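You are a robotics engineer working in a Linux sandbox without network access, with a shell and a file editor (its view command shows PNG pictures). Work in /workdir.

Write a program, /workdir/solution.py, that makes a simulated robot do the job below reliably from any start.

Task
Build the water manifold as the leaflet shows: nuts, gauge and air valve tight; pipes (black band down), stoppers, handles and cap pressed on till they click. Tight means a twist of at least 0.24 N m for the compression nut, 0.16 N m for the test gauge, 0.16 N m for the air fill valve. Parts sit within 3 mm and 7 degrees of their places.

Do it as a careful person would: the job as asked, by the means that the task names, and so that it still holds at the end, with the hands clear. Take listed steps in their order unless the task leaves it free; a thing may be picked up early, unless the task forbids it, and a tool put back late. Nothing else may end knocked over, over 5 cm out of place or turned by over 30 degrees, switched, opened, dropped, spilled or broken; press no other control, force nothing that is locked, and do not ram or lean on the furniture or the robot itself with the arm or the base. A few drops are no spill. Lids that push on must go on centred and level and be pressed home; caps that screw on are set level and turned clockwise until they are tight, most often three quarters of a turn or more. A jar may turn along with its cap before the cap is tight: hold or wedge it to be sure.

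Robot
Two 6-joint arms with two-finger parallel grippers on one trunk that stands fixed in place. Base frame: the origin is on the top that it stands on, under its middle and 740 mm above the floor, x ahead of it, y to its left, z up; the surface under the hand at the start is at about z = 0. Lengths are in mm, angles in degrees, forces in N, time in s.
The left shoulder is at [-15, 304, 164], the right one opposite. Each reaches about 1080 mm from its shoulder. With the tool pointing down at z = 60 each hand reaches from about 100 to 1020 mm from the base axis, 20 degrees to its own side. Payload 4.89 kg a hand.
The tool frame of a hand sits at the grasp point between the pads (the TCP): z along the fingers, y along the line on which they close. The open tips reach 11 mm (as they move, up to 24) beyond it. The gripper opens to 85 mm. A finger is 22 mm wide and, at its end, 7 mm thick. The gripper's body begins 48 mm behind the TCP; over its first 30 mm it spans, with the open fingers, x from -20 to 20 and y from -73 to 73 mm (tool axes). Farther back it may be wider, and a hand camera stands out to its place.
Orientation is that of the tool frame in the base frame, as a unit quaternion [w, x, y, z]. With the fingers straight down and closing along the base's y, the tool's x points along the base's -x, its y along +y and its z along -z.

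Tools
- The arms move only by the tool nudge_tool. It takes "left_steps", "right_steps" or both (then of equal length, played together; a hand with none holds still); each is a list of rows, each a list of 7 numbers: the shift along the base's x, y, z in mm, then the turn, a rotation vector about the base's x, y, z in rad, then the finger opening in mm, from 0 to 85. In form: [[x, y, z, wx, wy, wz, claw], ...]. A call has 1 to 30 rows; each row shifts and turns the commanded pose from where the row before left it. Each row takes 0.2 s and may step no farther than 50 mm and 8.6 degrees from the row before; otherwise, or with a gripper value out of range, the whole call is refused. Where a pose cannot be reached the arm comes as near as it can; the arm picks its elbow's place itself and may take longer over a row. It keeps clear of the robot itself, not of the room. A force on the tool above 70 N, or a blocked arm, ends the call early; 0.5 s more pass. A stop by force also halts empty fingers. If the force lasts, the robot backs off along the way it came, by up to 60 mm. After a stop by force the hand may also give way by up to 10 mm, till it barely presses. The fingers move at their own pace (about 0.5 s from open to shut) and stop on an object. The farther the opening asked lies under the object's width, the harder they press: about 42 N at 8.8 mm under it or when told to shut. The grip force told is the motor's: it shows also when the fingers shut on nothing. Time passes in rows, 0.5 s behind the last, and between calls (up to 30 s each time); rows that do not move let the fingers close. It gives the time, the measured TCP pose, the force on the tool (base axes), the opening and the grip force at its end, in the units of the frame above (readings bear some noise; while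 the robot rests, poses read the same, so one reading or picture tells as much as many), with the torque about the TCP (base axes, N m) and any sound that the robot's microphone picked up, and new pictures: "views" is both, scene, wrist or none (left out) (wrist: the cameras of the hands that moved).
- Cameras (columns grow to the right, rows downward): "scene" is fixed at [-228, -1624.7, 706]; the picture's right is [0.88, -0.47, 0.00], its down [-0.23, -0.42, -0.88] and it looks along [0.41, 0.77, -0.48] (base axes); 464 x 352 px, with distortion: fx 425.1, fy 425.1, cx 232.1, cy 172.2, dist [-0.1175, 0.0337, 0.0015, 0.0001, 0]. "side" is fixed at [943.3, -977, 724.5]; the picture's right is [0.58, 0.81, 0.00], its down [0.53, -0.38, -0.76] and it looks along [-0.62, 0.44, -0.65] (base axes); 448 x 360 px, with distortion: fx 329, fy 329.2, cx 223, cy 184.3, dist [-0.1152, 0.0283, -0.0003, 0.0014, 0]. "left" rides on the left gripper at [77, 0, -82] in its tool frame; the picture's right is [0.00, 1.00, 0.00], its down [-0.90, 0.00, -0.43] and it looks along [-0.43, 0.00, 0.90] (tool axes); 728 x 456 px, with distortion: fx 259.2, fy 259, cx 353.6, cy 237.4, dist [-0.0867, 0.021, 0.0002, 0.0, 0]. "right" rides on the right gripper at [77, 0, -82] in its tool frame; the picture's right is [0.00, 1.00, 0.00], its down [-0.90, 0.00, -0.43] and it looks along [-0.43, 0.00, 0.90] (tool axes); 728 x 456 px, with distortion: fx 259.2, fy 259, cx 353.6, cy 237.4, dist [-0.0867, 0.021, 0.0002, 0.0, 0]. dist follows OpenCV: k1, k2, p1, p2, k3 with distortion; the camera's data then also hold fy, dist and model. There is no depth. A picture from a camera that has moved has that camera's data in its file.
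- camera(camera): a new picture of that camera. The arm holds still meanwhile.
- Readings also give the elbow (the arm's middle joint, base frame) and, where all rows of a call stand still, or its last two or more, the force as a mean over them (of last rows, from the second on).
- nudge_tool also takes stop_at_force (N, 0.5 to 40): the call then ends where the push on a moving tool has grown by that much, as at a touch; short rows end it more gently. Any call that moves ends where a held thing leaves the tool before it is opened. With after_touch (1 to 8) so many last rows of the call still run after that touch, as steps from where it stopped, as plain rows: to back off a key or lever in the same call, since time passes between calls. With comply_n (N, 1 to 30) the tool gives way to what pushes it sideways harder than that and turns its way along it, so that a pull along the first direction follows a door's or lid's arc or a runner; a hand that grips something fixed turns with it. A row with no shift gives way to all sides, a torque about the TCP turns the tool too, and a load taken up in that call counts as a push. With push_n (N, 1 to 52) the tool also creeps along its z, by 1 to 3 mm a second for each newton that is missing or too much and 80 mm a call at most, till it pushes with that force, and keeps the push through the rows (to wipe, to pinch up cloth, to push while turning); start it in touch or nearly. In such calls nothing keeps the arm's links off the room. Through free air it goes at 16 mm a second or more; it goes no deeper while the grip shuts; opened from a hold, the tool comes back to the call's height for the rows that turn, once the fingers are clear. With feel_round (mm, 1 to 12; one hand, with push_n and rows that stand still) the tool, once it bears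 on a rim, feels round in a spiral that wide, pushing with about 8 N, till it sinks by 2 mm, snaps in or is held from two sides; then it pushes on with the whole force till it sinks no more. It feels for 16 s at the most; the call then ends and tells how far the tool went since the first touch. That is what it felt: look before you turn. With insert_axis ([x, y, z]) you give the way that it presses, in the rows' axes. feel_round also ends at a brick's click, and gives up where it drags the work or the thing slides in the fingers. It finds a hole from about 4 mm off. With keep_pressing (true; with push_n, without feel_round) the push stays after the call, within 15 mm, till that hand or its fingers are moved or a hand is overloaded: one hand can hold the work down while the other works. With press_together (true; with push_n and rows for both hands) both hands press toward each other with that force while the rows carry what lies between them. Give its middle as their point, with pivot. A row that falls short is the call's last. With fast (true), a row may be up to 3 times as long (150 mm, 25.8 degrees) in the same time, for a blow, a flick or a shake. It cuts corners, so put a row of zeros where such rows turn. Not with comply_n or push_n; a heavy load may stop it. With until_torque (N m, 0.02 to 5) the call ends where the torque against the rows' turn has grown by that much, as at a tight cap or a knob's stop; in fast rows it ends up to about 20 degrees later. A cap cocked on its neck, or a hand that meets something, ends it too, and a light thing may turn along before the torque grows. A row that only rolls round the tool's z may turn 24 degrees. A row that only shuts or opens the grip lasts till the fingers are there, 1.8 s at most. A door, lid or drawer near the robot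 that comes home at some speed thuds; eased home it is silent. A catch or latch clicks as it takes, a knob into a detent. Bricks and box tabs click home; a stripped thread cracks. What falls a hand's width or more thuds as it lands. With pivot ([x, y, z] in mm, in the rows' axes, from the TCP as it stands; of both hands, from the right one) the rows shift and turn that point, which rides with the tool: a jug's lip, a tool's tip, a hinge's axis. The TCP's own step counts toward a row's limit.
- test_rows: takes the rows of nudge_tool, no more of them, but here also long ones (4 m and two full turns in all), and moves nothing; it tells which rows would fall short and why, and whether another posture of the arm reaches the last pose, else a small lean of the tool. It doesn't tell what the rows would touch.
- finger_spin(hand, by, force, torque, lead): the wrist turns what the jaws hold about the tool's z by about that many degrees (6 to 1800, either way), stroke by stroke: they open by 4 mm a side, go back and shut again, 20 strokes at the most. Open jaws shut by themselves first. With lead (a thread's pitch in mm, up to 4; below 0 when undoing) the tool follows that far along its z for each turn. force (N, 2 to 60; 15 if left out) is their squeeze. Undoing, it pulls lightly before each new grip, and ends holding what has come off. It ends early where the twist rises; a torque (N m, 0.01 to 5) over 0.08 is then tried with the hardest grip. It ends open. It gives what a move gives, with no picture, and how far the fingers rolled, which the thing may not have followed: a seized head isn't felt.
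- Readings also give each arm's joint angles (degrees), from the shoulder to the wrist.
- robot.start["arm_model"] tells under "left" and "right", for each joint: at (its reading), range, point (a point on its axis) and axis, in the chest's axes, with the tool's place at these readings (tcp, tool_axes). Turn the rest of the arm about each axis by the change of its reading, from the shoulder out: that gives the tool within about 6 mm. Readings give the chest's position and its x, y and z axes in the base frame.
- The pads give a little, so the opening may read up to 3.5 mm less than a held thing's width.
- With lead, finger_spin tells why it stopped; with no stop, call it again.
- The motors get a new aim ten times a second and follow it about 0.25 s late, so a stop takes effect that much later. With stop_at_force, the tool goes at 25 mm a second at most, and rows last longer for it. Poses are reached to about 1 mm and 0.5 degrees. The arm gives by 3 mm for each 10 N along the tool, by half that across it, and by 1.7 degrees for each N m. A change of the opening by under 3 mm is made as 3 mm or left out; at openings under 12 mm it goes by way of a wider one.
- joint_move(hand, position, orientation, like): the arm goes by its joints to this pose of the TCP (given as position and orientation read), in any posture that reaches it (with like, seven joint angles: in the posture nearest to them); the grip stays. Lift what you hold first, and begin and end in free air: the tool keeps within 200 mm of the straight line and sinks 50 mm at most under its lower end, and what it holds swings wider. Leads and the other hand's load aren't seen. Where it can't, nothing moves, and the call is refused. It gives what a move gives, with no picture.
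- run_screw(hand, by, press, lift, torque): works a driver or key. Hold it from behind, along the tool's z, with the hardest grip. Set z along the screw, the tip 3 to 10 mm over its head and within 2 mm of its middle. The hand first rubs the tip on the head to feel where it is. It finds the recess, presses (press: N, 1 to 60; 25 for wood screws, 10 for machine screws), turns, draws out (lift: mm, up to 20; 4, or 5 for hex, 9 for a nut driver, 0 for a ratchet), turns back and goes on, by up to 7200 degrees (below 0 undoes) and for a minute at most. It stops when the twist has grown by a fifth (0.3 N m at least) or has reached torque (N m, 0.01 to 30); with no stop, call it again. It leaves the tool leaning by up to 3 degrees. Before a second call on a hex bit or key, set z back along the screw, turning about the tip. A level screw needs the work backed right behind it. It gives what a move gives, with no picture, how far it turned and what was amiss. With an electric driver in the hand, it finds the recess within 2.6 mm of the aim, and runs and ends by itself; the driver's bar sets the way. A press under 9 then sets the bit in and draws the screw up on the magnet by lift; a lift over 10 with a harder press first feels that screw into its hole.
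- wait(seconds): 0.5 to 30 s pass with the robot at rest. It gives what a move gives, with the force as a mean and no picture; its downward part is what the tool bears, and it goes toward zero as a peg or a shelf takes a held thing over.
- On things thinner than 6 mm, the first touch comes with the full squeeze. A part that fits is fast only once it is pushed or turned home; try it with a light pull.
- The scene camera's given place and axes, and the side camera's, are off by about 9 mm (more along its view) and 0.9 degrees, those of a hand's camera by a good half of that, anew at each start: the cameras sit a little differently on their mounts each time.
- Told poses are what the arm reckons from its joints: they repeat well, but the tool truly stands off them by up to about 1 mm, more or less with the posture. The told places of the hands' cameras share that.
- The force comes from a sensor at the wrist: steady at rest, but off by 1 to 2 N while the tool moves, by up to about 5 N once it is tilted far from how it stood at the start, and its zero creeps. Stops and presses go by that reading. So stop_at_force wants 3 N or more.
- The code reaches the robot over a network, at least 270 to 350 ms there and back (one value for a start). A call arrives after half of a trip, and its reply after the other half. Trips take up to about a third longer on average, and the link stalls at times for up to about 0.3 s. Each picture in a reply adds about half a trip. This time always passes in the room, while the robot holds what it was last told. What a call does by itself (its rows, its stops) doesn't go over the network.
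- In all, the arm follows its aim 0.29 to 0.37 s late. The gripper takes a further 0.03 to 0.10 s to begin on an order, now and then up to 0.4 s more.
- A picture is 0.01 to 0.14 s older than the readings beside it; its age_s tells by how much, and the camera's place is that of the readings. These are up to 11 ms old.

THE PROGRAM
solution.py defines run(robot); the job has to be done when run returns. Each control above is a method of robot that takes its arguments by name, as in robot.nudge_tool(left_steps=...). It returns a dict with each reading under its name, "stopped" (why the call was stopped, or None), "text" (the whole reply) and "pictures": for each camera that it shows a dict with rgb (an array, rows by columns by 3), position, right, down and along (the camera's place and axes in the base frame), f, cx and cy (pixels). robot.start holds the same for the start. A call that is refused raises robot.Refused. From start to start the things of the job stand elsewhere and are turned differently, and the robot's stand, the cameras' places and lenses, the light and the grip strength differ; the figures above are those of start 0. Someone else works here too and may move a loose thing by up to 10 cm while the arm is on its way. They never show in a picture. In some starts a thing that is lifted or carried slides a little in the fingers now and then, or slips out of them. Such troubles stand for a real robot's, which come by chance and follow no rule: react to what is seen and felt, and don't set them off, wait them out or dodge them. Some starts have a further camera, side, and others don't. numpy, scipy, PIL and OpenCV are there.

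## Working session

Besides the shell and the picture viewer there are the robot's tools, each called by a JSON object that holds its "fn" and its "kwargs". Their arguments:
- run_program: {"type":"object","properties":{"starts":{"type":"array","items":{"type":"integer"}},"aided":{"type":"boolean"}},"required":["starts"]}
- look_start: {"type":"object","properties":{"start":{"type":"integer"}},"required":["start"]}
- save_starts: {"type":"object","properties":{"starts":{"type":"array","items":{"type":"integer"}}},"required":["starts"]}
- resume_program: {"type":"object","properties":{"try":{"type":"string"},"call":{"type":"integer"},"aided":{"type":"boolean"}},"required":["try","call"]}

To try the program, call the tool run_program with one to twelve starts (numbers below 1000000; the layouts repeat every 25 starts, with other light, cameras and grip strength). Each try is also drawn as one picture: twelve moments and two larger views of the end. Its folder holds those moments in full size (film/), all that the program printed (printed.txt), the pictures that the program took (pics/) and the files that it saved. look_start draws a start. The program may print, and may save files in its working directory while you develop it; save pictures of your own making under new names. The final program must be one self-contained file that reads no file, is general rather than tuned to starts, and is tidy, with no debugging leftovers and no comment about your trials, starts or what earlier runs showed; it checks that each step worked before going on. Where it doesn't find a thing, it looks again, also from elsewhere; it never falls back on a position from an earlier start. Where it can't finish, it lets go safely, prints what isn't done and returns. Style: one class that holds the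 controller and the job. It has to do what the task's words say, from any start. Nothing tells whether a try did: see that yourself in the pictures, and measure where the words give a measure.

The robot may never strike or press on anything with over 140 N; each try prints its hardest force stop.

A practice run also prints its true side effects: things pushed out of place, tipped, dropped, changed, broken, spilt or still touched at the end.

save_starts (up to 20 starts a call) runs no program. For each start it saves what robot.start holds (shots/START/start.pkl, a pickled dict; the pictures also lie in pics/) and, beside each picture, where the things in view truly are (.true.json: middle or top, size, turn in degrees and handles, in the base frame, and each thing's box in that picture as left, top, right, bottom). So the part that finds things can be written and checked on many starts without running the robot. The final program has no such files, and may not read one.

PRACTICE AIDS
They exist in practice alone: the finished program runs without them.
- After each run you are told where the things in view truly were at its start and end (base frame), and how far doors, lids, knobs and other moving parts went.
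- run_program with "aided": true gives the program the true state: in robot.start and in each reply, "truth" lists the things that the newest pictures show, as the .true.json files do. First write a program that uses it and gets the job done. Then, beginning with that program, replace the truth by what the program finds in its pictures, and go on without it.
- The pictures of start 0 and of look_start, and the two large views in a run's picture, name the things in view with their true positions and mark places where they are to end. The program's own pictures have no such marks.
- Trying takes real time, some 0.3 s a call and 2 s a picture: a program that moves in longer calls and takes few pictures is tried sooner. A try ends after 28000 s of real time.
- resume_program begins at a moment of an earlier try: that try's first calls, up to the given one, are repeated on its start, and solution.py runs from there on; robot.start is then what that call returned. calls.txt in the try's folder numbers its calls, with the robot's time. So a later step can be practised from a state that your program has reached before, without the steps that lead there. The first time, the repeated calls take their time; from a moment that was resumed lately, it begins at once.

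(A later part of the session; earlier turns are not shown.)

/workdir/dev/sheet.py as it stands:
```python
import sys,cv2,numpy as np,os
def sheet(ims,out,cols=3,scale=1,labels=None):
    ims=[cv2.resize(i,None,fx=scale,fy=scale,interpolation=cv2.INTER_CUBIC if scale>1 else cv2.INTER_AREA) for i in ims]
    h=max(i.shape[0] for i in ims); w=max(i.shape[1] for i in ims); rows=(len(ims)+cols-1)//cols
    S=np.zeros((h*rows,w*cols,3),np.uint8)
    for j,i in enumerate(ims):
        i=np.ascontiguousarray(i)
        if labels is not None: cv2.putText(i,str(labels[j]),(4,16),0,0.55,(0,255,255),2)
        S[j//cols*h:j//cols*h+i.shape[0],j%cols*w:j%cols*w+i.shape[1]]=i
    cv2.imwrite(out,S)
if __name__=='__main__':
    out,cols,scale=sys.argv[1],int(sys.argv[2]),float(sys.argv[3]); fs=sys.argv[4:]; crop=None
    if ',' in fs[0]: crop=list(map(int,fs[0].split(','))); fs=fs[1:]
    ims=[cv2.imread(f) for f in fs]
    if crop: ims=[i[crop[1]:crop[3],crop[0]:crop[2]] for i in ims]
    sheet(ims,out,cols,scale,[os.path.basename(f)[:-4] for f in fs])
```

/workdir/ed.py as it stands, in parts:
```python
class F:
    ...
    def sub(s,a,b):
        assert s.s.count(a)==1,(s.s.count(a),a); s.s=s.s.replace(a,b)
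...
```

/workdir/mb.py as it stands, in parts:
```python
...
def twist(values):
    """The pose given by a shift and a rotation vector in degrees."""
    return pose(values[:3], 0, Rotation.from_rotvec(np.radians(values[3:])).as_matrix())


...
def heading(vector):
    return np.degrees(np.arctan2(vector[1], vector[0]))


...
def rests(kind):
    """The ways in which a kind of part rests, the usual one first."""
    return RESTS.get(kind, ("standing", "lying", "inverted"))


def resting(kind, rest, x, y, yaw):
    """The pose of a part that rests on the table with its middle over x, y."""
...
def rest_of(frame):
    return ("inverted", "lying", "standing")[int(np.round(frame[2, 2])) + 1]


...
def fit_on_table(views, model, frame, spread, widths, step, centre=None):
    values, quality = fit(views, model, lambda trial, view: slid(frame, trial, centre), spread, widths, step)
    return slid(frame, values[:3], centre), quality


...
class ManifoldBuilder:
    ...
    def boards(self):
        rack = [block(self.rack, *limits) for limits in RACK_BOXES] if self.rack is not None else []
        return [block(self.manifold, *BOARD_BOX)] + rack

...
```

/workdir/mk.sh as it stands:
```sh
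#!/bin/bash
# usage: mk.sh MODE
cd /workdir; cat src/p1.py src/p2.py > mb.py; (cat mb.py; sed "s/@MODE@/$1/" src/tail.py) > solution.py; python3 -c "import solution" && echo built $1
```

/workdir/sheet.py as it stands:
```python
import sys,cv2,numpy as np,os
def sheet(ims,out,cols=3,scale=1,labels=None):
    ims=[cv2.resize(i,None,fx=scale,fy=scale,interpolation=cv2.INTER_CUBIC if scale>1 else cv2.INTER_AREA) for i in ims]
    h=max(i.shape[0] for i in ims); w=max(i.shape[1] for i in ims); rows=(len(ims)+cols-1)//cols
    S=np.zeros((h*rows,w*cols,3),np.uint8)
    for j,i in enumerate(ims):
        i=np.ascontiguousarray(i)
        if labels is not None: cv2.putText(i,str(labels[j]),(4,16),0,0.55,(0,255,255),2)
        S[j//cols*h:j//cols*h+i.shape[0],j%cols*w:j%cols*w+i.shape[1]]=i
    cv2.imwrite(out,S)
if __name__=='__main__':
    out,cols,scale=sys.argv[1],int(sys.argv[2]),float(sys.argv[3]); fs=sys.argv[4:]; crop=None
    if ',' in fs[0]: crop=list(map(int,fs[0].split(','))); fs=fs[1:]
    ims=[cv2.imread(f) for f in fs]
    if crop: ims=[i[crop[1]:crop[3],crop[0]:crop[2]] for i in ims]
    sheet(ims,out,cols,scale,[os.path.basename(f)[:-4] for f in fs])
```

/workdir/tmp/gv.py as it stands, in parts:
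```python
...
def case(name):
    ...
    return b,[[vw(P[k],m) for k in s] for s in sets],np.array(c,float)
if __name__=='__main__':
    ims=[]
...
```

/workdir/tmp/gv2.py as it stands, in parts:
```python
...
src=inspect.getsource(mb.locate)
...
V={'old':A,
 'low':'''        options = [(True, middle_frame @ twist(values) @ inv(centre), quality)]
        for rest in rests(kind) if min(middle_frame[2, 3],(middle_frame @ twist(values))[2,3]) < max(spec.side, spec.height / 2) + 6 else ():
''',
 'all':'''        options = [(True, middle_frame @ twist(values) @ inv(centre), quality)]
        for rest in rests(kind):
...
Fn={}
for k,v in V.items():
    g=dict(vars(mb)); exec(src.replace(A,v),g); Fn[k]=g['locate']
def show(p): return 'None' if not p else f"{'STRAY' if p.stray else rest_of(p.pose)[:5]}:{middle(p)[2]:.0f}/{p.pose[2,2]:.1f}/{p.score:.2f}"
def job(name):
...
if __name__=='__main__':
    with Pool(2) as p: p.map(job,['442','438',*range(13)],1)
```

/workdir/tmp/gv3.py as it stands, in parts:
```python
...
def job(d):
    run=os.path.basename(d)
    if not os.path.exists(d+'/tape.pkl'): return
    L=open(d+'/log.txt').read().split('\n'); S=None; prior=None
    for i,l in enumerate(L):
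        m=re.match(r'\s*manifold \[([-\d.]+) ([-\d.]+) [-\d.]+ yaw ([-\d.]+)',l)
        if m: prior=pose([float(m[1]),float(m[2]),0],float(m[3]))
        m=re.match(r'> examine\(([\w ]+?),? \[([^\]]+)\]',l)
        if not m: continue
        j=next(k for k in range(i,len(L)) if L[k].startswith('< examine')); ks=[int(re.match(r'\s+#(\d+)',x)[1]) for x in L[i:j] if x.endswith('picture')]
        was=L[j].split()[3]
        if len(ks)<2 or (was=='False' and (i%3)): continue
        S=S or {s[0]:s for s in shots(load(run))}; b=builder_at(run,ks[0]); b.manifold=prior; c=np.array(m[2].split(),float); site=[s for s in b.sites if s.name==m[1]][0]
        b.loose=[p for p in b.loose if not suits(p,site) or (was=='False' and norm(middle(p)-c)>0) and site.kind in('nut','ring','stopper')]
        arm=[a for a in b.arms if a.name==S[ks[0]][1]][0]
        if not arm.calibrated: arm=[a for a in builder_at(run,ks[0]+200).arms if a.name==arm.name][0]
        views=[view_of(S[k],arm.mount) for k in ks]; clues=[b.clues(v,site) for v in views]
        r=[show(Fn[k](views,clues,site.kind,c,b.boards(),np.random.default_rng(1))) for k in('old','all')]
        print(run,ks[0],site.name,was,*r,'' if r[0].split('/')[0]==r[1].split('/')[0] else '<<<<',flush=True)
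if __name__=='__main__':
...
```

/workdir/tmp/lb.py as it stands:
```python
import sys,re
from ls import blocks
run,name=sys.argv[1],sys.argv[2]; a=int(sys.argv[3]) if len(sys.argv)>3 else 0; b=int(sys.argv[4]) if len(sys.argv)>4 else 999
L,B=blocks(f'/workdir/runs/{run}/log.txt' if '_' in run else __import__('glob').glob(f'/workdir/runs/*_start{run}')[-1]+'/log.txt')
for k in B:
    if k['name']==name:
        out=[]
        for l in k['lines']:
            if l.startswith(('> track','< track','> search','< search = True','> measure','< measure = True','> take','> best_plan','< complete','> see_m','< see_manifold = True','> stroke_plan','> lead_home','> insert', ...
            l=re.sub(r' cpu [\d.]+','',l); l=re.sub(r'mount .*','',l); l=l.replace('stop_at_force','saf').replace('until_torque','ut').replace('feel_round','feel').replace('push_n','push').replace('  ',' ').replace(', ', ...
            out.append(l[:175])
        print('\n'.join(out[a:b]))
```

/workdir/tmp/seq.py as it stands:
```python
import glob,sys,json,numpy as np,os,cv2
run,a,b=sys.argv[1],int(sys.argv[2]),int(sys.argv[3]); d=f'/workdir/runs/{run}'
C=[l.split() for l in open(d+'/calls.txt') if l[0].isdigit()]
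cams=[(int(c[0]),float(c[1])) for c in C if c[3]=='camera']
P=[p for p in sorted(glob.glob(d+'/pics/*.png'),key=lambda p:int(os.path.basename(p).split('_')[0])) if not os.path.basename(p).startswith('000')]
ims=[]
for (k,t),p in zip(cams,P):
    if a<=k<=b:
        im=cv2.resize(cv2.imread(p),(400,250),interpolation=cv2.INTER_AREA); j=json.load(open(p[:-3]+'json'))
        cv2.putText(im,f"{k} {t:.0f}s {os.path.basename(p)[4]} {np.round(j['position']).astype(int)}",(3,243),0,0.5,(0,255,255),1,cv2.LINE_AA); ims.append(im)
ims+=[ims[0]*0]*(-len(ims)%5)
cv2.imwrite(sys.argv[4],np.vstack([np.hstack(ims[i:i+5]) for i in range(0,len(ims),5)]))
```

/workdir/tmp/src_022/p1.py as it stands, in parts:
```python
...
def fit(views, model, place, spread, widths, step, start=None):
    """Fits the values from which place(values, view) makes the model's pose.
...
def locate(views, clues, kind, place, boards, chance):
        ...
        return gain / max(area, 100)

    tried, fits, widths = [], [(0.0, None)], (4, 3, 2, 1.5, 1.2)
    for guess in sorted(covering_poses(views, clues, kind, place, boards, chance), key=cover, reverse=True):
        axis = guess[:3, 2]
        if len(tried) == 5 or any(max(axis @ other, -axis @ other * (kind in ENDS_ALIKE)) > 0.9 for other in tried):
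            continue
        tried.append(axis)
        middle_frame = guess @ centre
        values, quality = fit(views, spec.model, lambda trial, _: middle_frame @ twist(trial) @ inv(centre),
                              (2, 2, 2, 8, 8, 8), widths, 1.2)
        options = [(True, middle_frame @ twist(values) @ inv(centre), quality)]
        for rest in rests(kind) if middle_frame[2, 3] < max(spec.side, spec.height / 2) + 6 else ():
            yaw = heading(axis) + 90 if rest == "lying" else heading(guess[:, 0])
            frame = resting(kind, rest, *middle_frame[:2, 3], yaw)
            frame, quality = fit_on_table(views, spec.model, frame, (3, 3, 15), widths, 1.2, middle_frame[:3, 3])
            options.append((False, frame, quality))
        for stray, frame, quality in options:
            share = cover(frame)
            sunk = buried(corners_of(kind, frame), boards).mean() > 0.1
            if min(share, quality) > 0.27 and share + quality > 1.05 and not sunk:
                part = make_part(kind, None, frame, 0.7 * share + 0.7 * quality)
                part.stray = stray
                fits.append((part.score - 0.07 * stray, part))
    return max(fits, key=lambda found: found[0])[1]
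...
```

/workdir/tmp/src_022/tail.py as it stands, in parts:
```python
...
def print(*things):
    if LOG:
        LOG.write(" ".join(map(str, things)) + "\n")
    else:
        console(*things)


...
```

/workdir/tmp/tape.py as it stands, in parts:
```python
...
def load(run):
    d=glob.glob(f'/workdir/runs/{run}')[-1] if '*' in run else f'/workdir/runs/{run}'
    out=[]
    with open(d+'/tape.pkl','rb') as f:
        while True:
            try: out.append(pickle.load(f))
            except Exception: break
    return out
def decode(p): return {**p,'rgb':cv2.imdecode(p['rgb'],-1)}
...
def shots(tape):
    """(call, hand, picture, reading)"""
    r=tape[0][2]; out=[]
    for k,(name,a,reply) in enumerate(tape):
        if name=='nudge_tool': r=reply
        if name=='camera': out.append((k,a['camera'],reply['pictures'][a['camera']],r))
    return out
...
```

```bash
cd /workdir/tmp; python - <<'E'
s=open('gv2.py').read()
s=s.replace("Fn={}\nfor k,v in V.items():\n    g=dict(vars(mb)); exec(src.replace(A,v),g); Fn[k]=g['locate']","""B=A+'''            yaw = heading(axis) + 90 if rest == "lying" else heading(guess[:, 0])
            frame = resting(kind, rest, *middle_frame[:2, 3], yaw)
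            frame, quality = fit_on_table(views, spec.model, frame, (3, 3, 15), widths, 1.2, middle_frame[:3, 3])
'''
assert B in src
T='''        refined = middle_frame @ twist(values)
        options = [(True, refined @ inv(centre), quality)]
        for start, rest in product(STARTS, rests(kind)):
            yaw = heading(start[:, 2]) + 90 if rest == "lying" else heading(start[:, 0])
            frame = resting(kind, rest, *start[:2, 3], yaw)
            frame, quality = fit_on_table(views, spec.model, frame, (3, 3, 15), widths, 1.2, start[:3, 3])
'''
Fn={}
for k,v in dict(all='[middle_frame]',ref='[refined]',both='[middle_frame,refined]').items():
    g=dict(vars(mb)); exec(src.replace(B,T.replace('STARTS',v)),g); Fn[k]=g['locate']""").replace("['442','438',*range(13)]","['442','438']")
open('gv2.py','w').write(s)
s=open('gv3.py').read().replace("('old','all')","('all','ref','both')").replace("r[0].split('/')[0]==r[1].split('/')[0]","len({x.split('/')[0] for x in r})==1")
open('gv3.py','w').write(s)
E
(OMP_NUM_THREADS=1 python gv2.py; OMP_NUM_THREADS=1 python gv3.py > gv3.out 2>&1; grep -E "STRAY|<<<|False|Error" gv3.out; wc -l gv3.out)
```

```text
calib 4 [ 0.18 -0.19 -0.21 -2.32 -1.72 -4.86 -0.1   0.05 -0.41] 0.68
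438 gauge all stand:22/1.0/1.00 stand:22/1.0/1.00 | ref stand:22/1.0/1.00 stand:22/1.0/1.00 | both stand:22/1.0/1.00 stand:22/1.0/1.00
calib 4 [ 0.64 -0.33  0.16  6.31  1.62  3.07  0.5   0.19  0.43] 0.64
442 gauge all stand:22/1.0/0.97 stand:22/1.0/0.97 | ref stand:22/1.0/0.97 stand:22/1.0/0.97 | both stand:22/1.0/0.97 stand:22/1.0/0.97
438 gauge all stand:22/1.0/1.00 stand:22/1.0/1.00 | ref stand:22/1.0/1.00 stand:22/1.0/1.00 | both stand:22/1.0/1.00 stand:22/1.0/1.00
442 gauge all stand:22/1.0/0.99 stand:22/1.0/0.99 | ref stand:22/1.0/0.99 stand:22/1.0/1.00 | both stand:22/1.0/0.99 stand:22/1.0/1.00
442 gauge all stand:22/1.0/1.01 stand:22/1.0/1.02 | ref stand:22/1.0/1.02 stand:22/1.0/1.02 | both stand:22/1.0/1.02 stand:22/1.0/1.02
442 gauge all stand:22/1.0/1.02 stand:22/1.0/1.02 | ref stand:22/1.0/1.02 stand:22/1.0/1.02 | both stand:22/1.0/1.02 stand:22/1.0/1.02
442 gauge all stand:22/1.0/1.03 stand:22/1.0/1.02 | ref stand:22/1.0/1.03 stand:22/1.0/1.02 | both stand:22/1.0/1.03 stand:22/1.0/1.02
442 gauge all stand:22/1.0/1.02 stand:22/1.0/1.02 | ref stand:22/1.0/1.02 stand:22/1.0/1.01 | both stand:22/1.0/1.02 stand:22/1.0/1.02
442 gauge all stand:22/1.0/1.01 stand:22/1.0/1.02 | ref stand:22/1.0/1.02 stand:22/1.0/1.02 | both stand:22/1.0/1.02 stand:22/1.0/1.02
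015_start303 553 gauge True STRAY:21/1.0/0.87 stand:22/1.0/0.87 stand:22/1.0/0.87 <<<<
015_start315 27 white pipe True STRAY:53/-1.0/0.86 STRAY:53/-1.0/0.86 STRAY:53/-1.0/0.86 
016_start337 511 valve True STRAY:10/-0.3/0.98 STRAY:10/-0.3/0.98 STRAY:10/-0.3/0.98 
019_start358 518 valve False None None None 
021_start349 496 valve False None None None 
021_start349 510 valve False None None None 
021_start349 638 valve False None None None 
021_start349 652 valve False None None None 
021_start383 478 valve True STRAY:22/1.0/0.75 lying:12/0.0/0.75 lying:12/0.0/0.75 <<<<
021_start349 682 valve False None None None 
021_start349 707 valve False None None None 
56 gv3.out
```

```bash
cd /workdir/tmp; python - <<'E'
from tape import *
S={s[0]:s for s in shots(load('021_start383'))}
ks=[k for k in S if 476<=k<=503]; print(ks)
cv2.imwrite('c.png',np.hstack([cv2.resize(decode(S[k][2])['rgb'][70:270,254:454,::-1],None,fx=1.25,fy=1.25) for k in ks[:7]]))
E
python lb.py 383 valve | cut -c1-190 | sed -n 1,85p
```

```text
[478, 480, 482, 484, 486, 496, 498, 500, 502]
> examine(valve [160. -20. 12.])
  #455 t1227 r 13r g85 [177.7 -20.4 135.9] y-0 t-16 85.1 F [-0.6 0.3 -0.3] Tz -0.01
  #456 picture
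  #457 t1232 r 16r g85 [152.1 -5.5 136.2] y-240 t-15 85.1 F [0.3 0.8 0.7] Tz 0.02
  #458 picture
  #459 t1236 r 12r g85 [145.4 -29.2 135.9] y-150 t-15 85.1 F [0.1 2.1 0.3] Tz 0.08
  #460 picture
< examine = True
 examined brass valve lying [159. -20.6] dir -122 r100 s0.99 EX
< best_plan = plan right direct=False cost=9.1 w=(23.2 27) brass valve lying [159. -20.6] dir -122 r100 s0.99 EX tool [162.6 -15.1 26.6] y58 t2 rest [159.3 -5.0 13.3 y90.0] ly
  #461 t1251 r 20r g40 [163.8 -13.6 86.8] y57 t2 39.9 F [-0.9 0.8 1.3] Tz 0.01
  #462 picture
 measured brass valve lying [159.3 -20.3] dir -121 r100 s0.99 EX
  #463 t1253 r 1r g40 [163.8 -13.6 76.2] y58 t2 39.9 F [-0.1 0.7 0.5] Tz 0.02
  #464 t1256 r 11r g40 saf=8 [162.2 -13.7 26.9] y58 t2 39.9 F [-0.6 0.9 1.2] Tz 0.03
  #465 t1257 r 1r g0 [162.1 -14.7 27.2] y58 t2 27.0 F [-1.1 1.4 0.6] Tz 0.03
  #466 t1259 r 2r g0 [162.4 -14.6 51.1] y58 t2 27.0 F [-0.8 0.9 -0.7] Tz -0.01
> put_down([159.3 -5.0 13.3 y90.0])
  #467 t1264 r 16r g0 [173.9 -4.7 73.5] y-180 t2 27.0 F [-0.6 0.8 -0.5] Tz -0.01
  #468 t1265 r 1r g0 [174.1 -5.3 39.1] y-180 t2 27.0 F [-0.4 0.8 -0.6] Tz 0.01
  #469 t1267 r 6r g0 saf=3.5 [174.3 -4.8 28.5] y-180 t2 27.0 F [0.0 0.8 0.0] Tz 0.0
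  #470 t1269 r 2r g40 [173.4 -4.8 74.2] y-180 t2 40.3 F [-0.7 1.3 -0.3] Tz -0.03
< best_plan = plan right direct=True cost=8.9 w=(23.2 27) brass valve lying [180. -5.] dir 0 r300 s1.30 tool [178.9 -5.0 28.1] y-180 t-35
  #471 t1272 r 5r g40 [213.0 -4.8 77.7] y-180 t-35 40.3 F [-0.6 2.0 1.3] Tz 0.13
  #472 picture
 measured brass valve lying [183.6 -4.2] dir 3 r300 s1.30
  #473 t1275 r 1r g40 [211.3 -2.3 69.1] y-177 t-35 40.3 F [0.3 1.6 1.2] Tz 0.13
  #474 t1278 r 11r g40 saf=8 [182.6 -3.7 29.0] y-177 t-35 40.3 F [0.1 2.3 1.7] Tz 0.2
  #475 t1279 r 1r g0 [182.5 -3.7 29.2] y-177 t-35 27.4 F [-0.2 2.5 1.4] Tz 0.21
  #476 t1281 r 2r g0 [182.3 -3.6 53.7] y-177 t-35 0.0 F [0.1 2.3 0.9] Tz 0.16 STOP stopped in row 2 (right hand): the held thing left the tool; the commanded pose is now the
< take = False
> examine(valve [157. -5. 12.])
  #477 t1288 r 25r g85 [174.6 -5.2 136.4] y-0 t-15 84.7 F [-0.4 1.1 -0.3] Tz -0.05
  #478 picture
  #479 t1293 r 16r g85 [148.1 9.8 136.4] y-240 t-15 84.7 F [0.6 0.0 1.0] Tz 0.01
  #480 picture
  #481 t1297 r 12r g85 [141.7 -14.1 136.9] y-150 t-15 84.7 F [-0.2 2.3 0.5] Tz 0.07
  #482 picture
< examine = True
 examined brass valve lying [185.4 -6.3] dir -1 r100 s1.02 EX STRAY z10.0 up-0.27
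< best_plan = plan right direct=False cost=8.6 w=(23.2 27) brass valve lying [157.  -5.3] dir -179 r180 s1.23 tool [163.7 -5.1 26.6] y-179 t2 rest [490.7 100.0 13.3 y-90.0] ly
  #483 t1309 r 6r g40 [162.0 -5.6 86.8] y-179 t2 39.9 F [-0.4 0.9 0.2] Tz 0.02
  #484 picture
< measure = False
 measured brass valve lying [157.  -5.3] dir -179 r180 s1.23
< take = False
> clearing_plan(brass valve lying [185.4 -6.3] dir -1 r100 s1.02 EX STRAY z10.0 up-0.27)
< clearing_plan = plan right direct=False cost=2.2 w=(5 np.float64(26.163560301691412)) brass valve lying [185.4 -6.3] dir -1 r100 s1.02 EX STRAY z10.0 up-0.27 tool [180.9 -6.
  #485 t1314 r 5r g30 [203.9 -6.5 85.1] y-181 t-22 30.0 F [-1.1 1.8 1.4] Tz 0.08
  #486 picture
 measured brass valve lying [185.4 -6.3] dir -1 r100 s1.02 EX STRAY z10.0 up-0.27
  #487 t1316 r 1r g30 [199.9 -6.1 75.8] y-181 t-22 30.0 F [-0.2 2.1 1.0] Tz 0.12
  #488 t1319 r 10r g30 saf=8 [180.3 -7.0 29.4] y-181 t-22 30.0 F [-0.6 1.3 0.9] Tz 0.09
  #489 t1320 r 1r g0 [180.4 -6.9 29.6] y-181 t-22 27.0 F [-0.4 1.6 0.9] Tz 0.09
  #490 t1322 r 2r g0 [181.2 -5.9 53.8] y-181 t-22 27.0 F [0.0 2.0 -0.3] Tz 0.08
> put_down([160.6 2.1 13.3 y-110.0])
  #491 t1324 r 4r g0 [170.8 -0.8 75.9] y-200 t-6 27.0 F [-0.1 1.4 -0.4] Tz 0.01
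  #492 t1326 r 1r g0 [170.1 -1.2 40.9] y-200 t-7 27.0 F [-0.3 1.4 0.0] Tz 0.04
  #493 t1328 r 6r g0 saf=3.5 [171.0 -1.5 29.9] y-200 t-7 27.0 F [0.0 0.8 0.4] Tz 0.03
  #494 t1329 r 2r g30 [170.8 -1.7 75.6] y-200 t-7 29.6 F [0.1 1.3 0.0] Tz 0.01
> examine(valve [180. -5. 13.])
  #495 t1335 r 21r g85 [197.8 -4.9 138.2] y0 t-15 84.7 F [0.2 0.6 -1.1] Tz -0.02
  #496 picture
  #497 t1340 r 16r g85 [171.5 10.3 138.3] y-240 t-15 84.7 F [0.1 0.2 0.4] Tz 0.0
  #498 picture
  #499 t1344 r 12r g85 [165.1 -13.3 138.0] y-150 t-15 84.7 F [-0.4 1.8 0.4] Tz 0.06
  #500 picture
< examine = True
 examined brass valve lying [180.1 -4.3] dir -20 r100 s0.99 EX
< best_plan = plan right direct=True cost=9.2 w=(23.2 27) brass valve lying [180.1 -4.3] dir -20 r100 s0.99 EX tool [179.0 -3.9 28.1] y-200 t-35
  #501 t1354 r 8r g40 [211.6 -15.3 77.0] y-200 t-35 39.5 F [0.2 1.5 1.5] Tz 0.11
  #502 picture
 measured brass valve lying [179.6 -3.4] dir -17 r100 s0.99 EX
  #503 t1356 r 1r g40 [205.9 -11.8 69.3] y-198 t-35 39.5 F [0.3 2.0 1.3] Tz 0.16
  #504 t1359 r 11r g40 saf=8 [178.5 -3.3 29.0] y-198 t-35 39.5 F [0.2 2.0 1.5] Tz 0.17
  #505 t1360 r 1r g0 [178.7 -3.2 29.1] y-197 t-35 27.4 F [0.4 1.9 1.8] Tz 0.12
  #506 t1362 r 2r g0 [178.2 -3.4 53.3] y-197 t-35 27.4 F [0.2 2.0 -0.1] Tz 0.14
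  #507 t1365 r 19r g0 [248.9 43.5 231.5] y-248 t-4 0.0 F [-0.3 1.3 0.0] Tz 0.01 HEARD thud STOP stopped in row 8 (right hand): the held thing left the tool; the commanded pose
< bring = None
< insert = False
  #508 t1370 r 15r g85 [278.6 43.0 254.0] y0 t0 85.1 F [-0.1 1.4 -0.2] Tz 0.0
  #509 picture
> examine(valve [152. 83. 12.])
  #510 t1372 r 4r g85 [169.1 82.0 136.0] y-0 t-15 85.1 F [0.0 0.5 -0.6] Tz 0.0
  #511 picture
```

View /workdir/tmp/c.png

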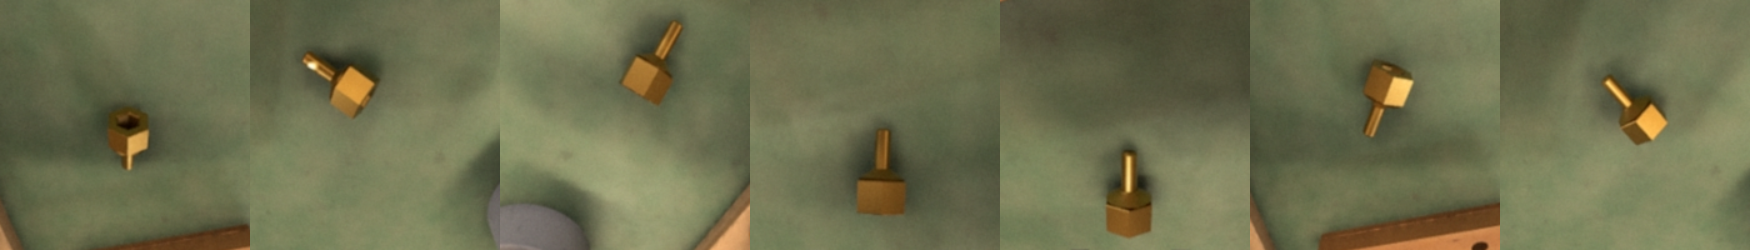

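```bash
cd /workdir; python - <<'E'
from ed import F
with F('p1.py') as f:
    f.sub('''        middle_frame = guess @ centre
        values, quality = fit(views, spec.model, lambda trial, _: middle_frame @ twist(trial) @ inv(centre),
                              (2, 2, 2, 8, 8, 8), widths, 1.2)
        options = [(True, middle_frame @ twist(values) @ inv(centre), quality)]
        for rest in rests(kind) if middle_frame[2, 3] < max(spec.side, spec.height / 2) + 6 else ():
            yaw = heading(axis) + 90 if rest == "lying" else heading(guess[:, 0])
            frame = resting(kind, rest, *middle_frame[:2, 3], yaw)
            frame, quality = fit_on_table(views, spec.model, frame, (3, 3, 15), widths, 1.2, middle_frame[:3, 3])
''','''        values, quality = fit(views, spec.model, lambda trial, _: guess @ centre @ twist(trial) @ inv(centre),
                              (2, 2, 2, 8, 8, 8), widths, 1.2)
        refined = guess @ centre @ twist(values)
        options = [(True, refined @ inv(centre), quality)]
        for rest in rests(kind):
            yaw = heading(refined[:, 2]) + 90 if rest == "lying" else heading(refined[:, 0])
            frame = resting(kind, rest, *refined[:2, 3], yaw)
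            frame, quality = fit_on_table(views, spec.model, frame, (3, 3, 15), widths, 1.2, refined[:3, 3])
''')
E
cp solution.py tmp/keep.py; ./mk.sh full; cp tmp/keep.py solution.py; cd tmp; OMP_NUM_THREADS=1 python gv.py | grep -v "^   "; cd ..; python tmp/seq.py 022_start440 60 445 tmp/s440a.png;  python tmp/seq.py 022_start440 446 750 tmp/s440b.png; python - <<'E'
for r in ('440','446'):
    C=[l.split() for l in open(f'/workdir/runs/022_start{r}/calls.txt') if l[0].isdigit()]
    print(r,[int(c[0]) for c in C if c[3]=='camera'])
E
```

```text
built full
calib 4 [ 0.64 -0.33  0.16  6.31  1.62  3.07  0.5   0.19  0.43] 0.64
442 (array([131.9, 119.6,  21.7]), array([0., 0., 1.]), np.float64(0.97), False)
442 (array([130.4, 119.8,  21.7]), array([0., 0., 1.]), np.float64(1.0), False)
442 None
442 (array([130.5, 120. ,  21.7]), array([0., 0., 1.]), np.float64(1.02), False)
442 None
442 (array([129.9, 118.5,  21.7]), array([0., 0., 1.]), np.float64(1.02), False)
442 (array([130.5, 119. ,  21.7]), array([0., 0., 1.]), np.float64(1.01), False)
calib 4 [ 0.18 -0.19 -0.21 -2.32 -1.72 -4.86 -0.1   0.05 -0.41] 0.68
438 (array([369.9,  49.9,  21.7]), array([0., 0., 1.]), np.float64(1.0), False)
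438 (array([370.2,  50.1,  21.7]), array([0., 0., 1.]), np.float64(1.01), False)
440 [5, 7, 9, 11, 13, 16, 18, 20, 22, 28, 36, 42, 48, 54, 60, 66, 74, 81, 87, 94, 100, 107, 113, 123, 136, 138, 141, 143, 150, 156, 162, 169, 273, 279, 286, 326, 332, 340, 371, 377, 384, 394, 401, 409, 420, 427, 434, 448, 450, 453, 455, 457, 467, 473, 482, 493, 507, 514, 525, 535, 546, 556, 563, 571, 573, 584, 586, 588, 590, 592, 602, 608, 616, 629, 631, 634, 636, 638, 640, 642, 649, 655, 686, 692, 700, 706, 712]
446 [5, 7, 9, 11, 13, 16, 18, 20, 22, 28, 37, 43, 51, 57, 63, 71, 77, 83, 90, 96, 103, 109, 116, 124, 223, 229, 237, 267, 274, 276, 278, 280, 282, 288, 296, 327, 333, 342, 353, 359, 367, 378, 384, 391, 402, 412, 418, 424, 434, 441, 450, 458, 466, 476, 483, 492, 501, 568, 574, 582, 588, 594]
```

View /workdir/tmp/s440b.png

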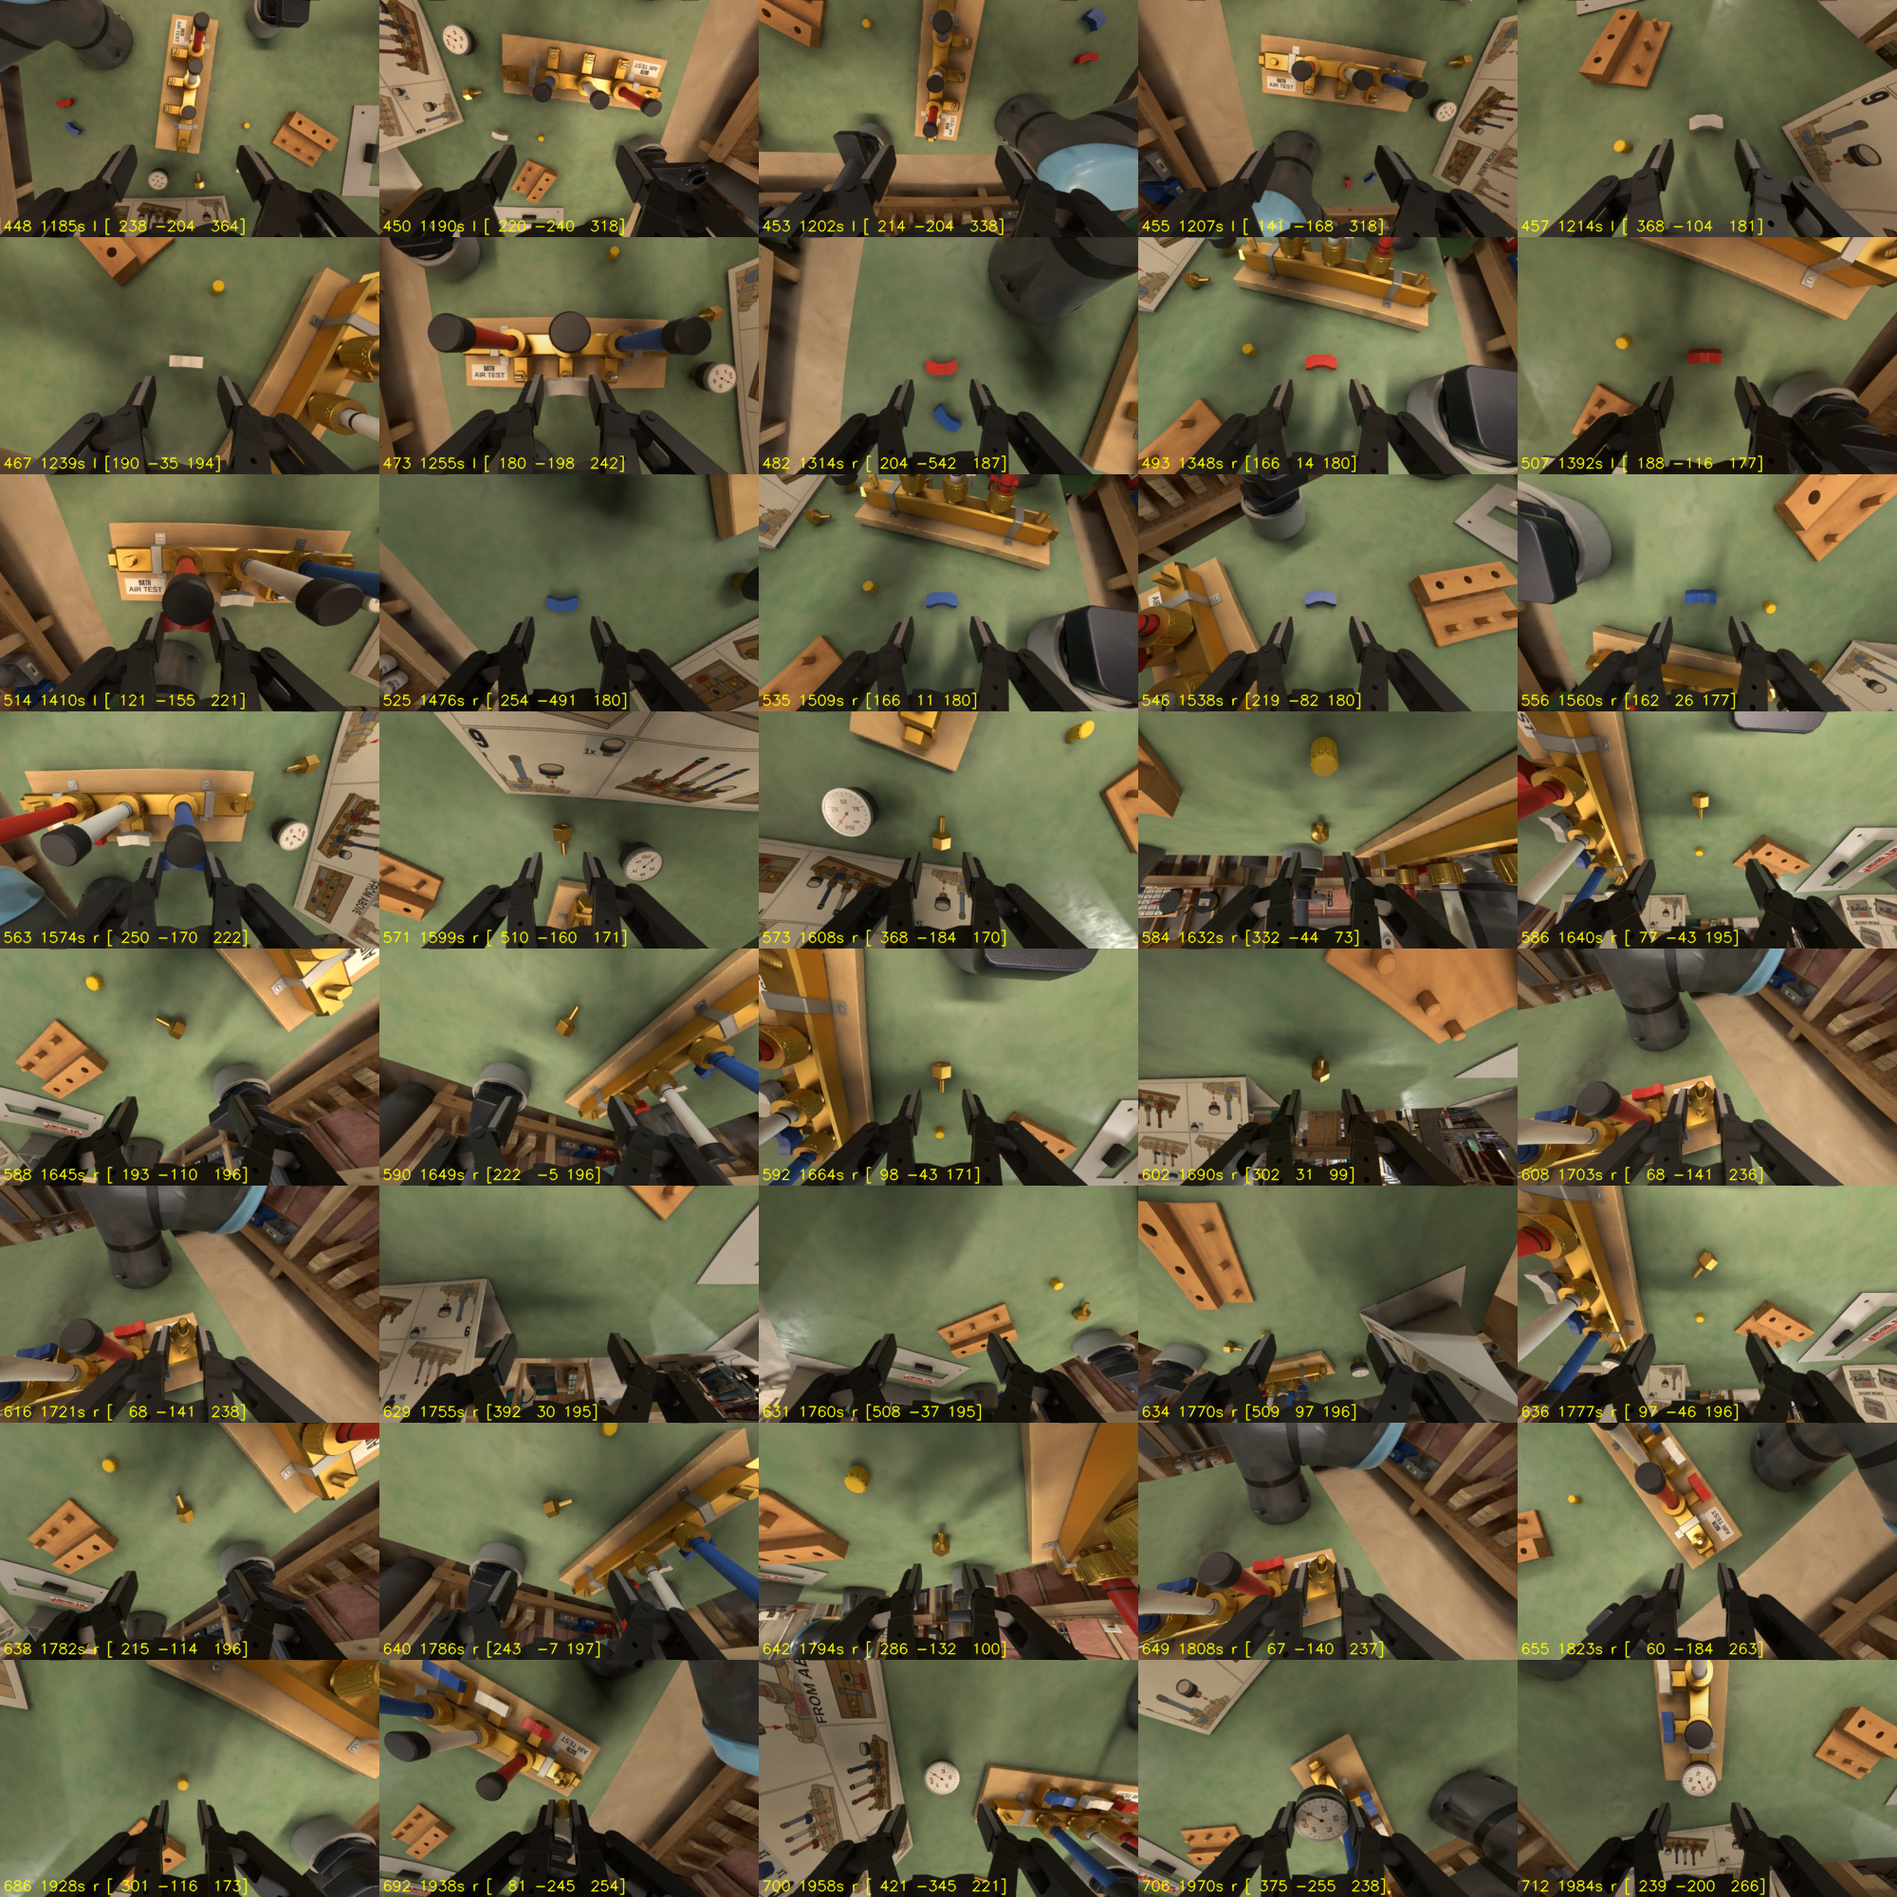

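```bash
cd /workdir/tmp; cat > gv4.py <<'E'
import gv,inspect
from gv import *
from multiprocessing import Pool
src=inspect.getsource(mb.locate)
A='''        for rest in rests(kind):
            yaw = heading(refined[:, 2]) + 90 if rest == "lying" else heading(refined[:, 0])
            frame = resting(kind, rest, *refined[:2, 3], yaw)
            frame, quality = fit_on_table(views, spec.model, frame, (3, 3, 15), widths, 1.2, refined[:3, 3])
'''
assert A in src
T=A.replace('for rest in rests(kind)','for start, rest in product(STARTS, rests(kind))').replace('refined','start')
Fn={}
for k,s in dict(ref=src,both=src.replace(A,T.replace('STARTS','[guess @ centre, refined]')),wide=src.replace(A,A.replace('(3, 3, 15), widths','(5, 5, 15), (7, 5, *widths)'))).items():
    g=dict(vars(mb)); exec(s,g); Fn[k]=g['locate']
def job(seed):
    b,sets,c=gv.case('442'); out=Counter()
    for views in sets:
        clues=[b.clues(v,b.sites[-1]) for v in views]
        for k,fn in Fn.items():
            p=fn(views,clues,'gauge',c,b.boards(),np.random.default_rng(seed)); out[k,'None' if not p else 'stray' if p.stray else rest_of(p.pose)]+=1
    return out
if __name__=='__main__':
    with Pool(2) as p: print(sorted(sum(p.map(job,range(2,8),1),Counter()).items()))
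E
OMP_NUM_THREADS=1 timeout 570 python gv4.py | tail -1
```

```text
[(('both', 'standing'), 42), (('ref', 'standing'), 42), (('wide', 'standing'), 42)]
```

```bash
cd /workdir; ./mk.sh full; cp -r src tmp/src_023; cp mb.py solution.py; cp mb.py tmp/final_023.py; diff tmp/final_022.py solution.py; awk 'length>120' solution.py | wc -l; python -c "import solution"; ls runs | grep -E "start4(2[5-9]|3[0-7])"
```

```text
built full
705,706c705
<         middle_frame = guess @ centre
<         values, quality = fit(views, spec.model, lambda trial, _: middle_frame @ twist(trial) @ inv(centre),
---
>         values, quality = fit(views, spec.model, lambda trial, _: guess @ centre @ twist(trial) @ inv(centre),
708,712c707,712
<         options = [(True, middle_frame @ twist(values) @ inv(centre), quality)]
<         for rest in rests(kind) if middle_frame[2, 3] < max(spec.side, spec.height / 2) + 6 else ():
<             yaw = heading(axis) + 90 if rest == "lying" else heading(guess[:, 0])
<             frame = resting(kind, rest, *middle_frame[:2, 3], yaw)
<             frame, quality = fit_on_table(views, spec.model, frame, (3, 3, 15), widths, 1.2, middle_frame[:3, 3])
---
>         refined = guess @ centre @ twist(values)
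>         options = [(True, refined @ inv(centre), quality)]
>         for rest in rests(kind):
>             yaw = heading(refined[:, 2]) + 90 if rest == "lying" else heading(refined[:, 0])
>             frame = resting(kind, rest, *refined[:2, 3], yaw)
>             frame, quality = fit_on_table(views, spec.model, frame, (3, 3, 15), widths, 1.2, refined[:3, 3])
0
```

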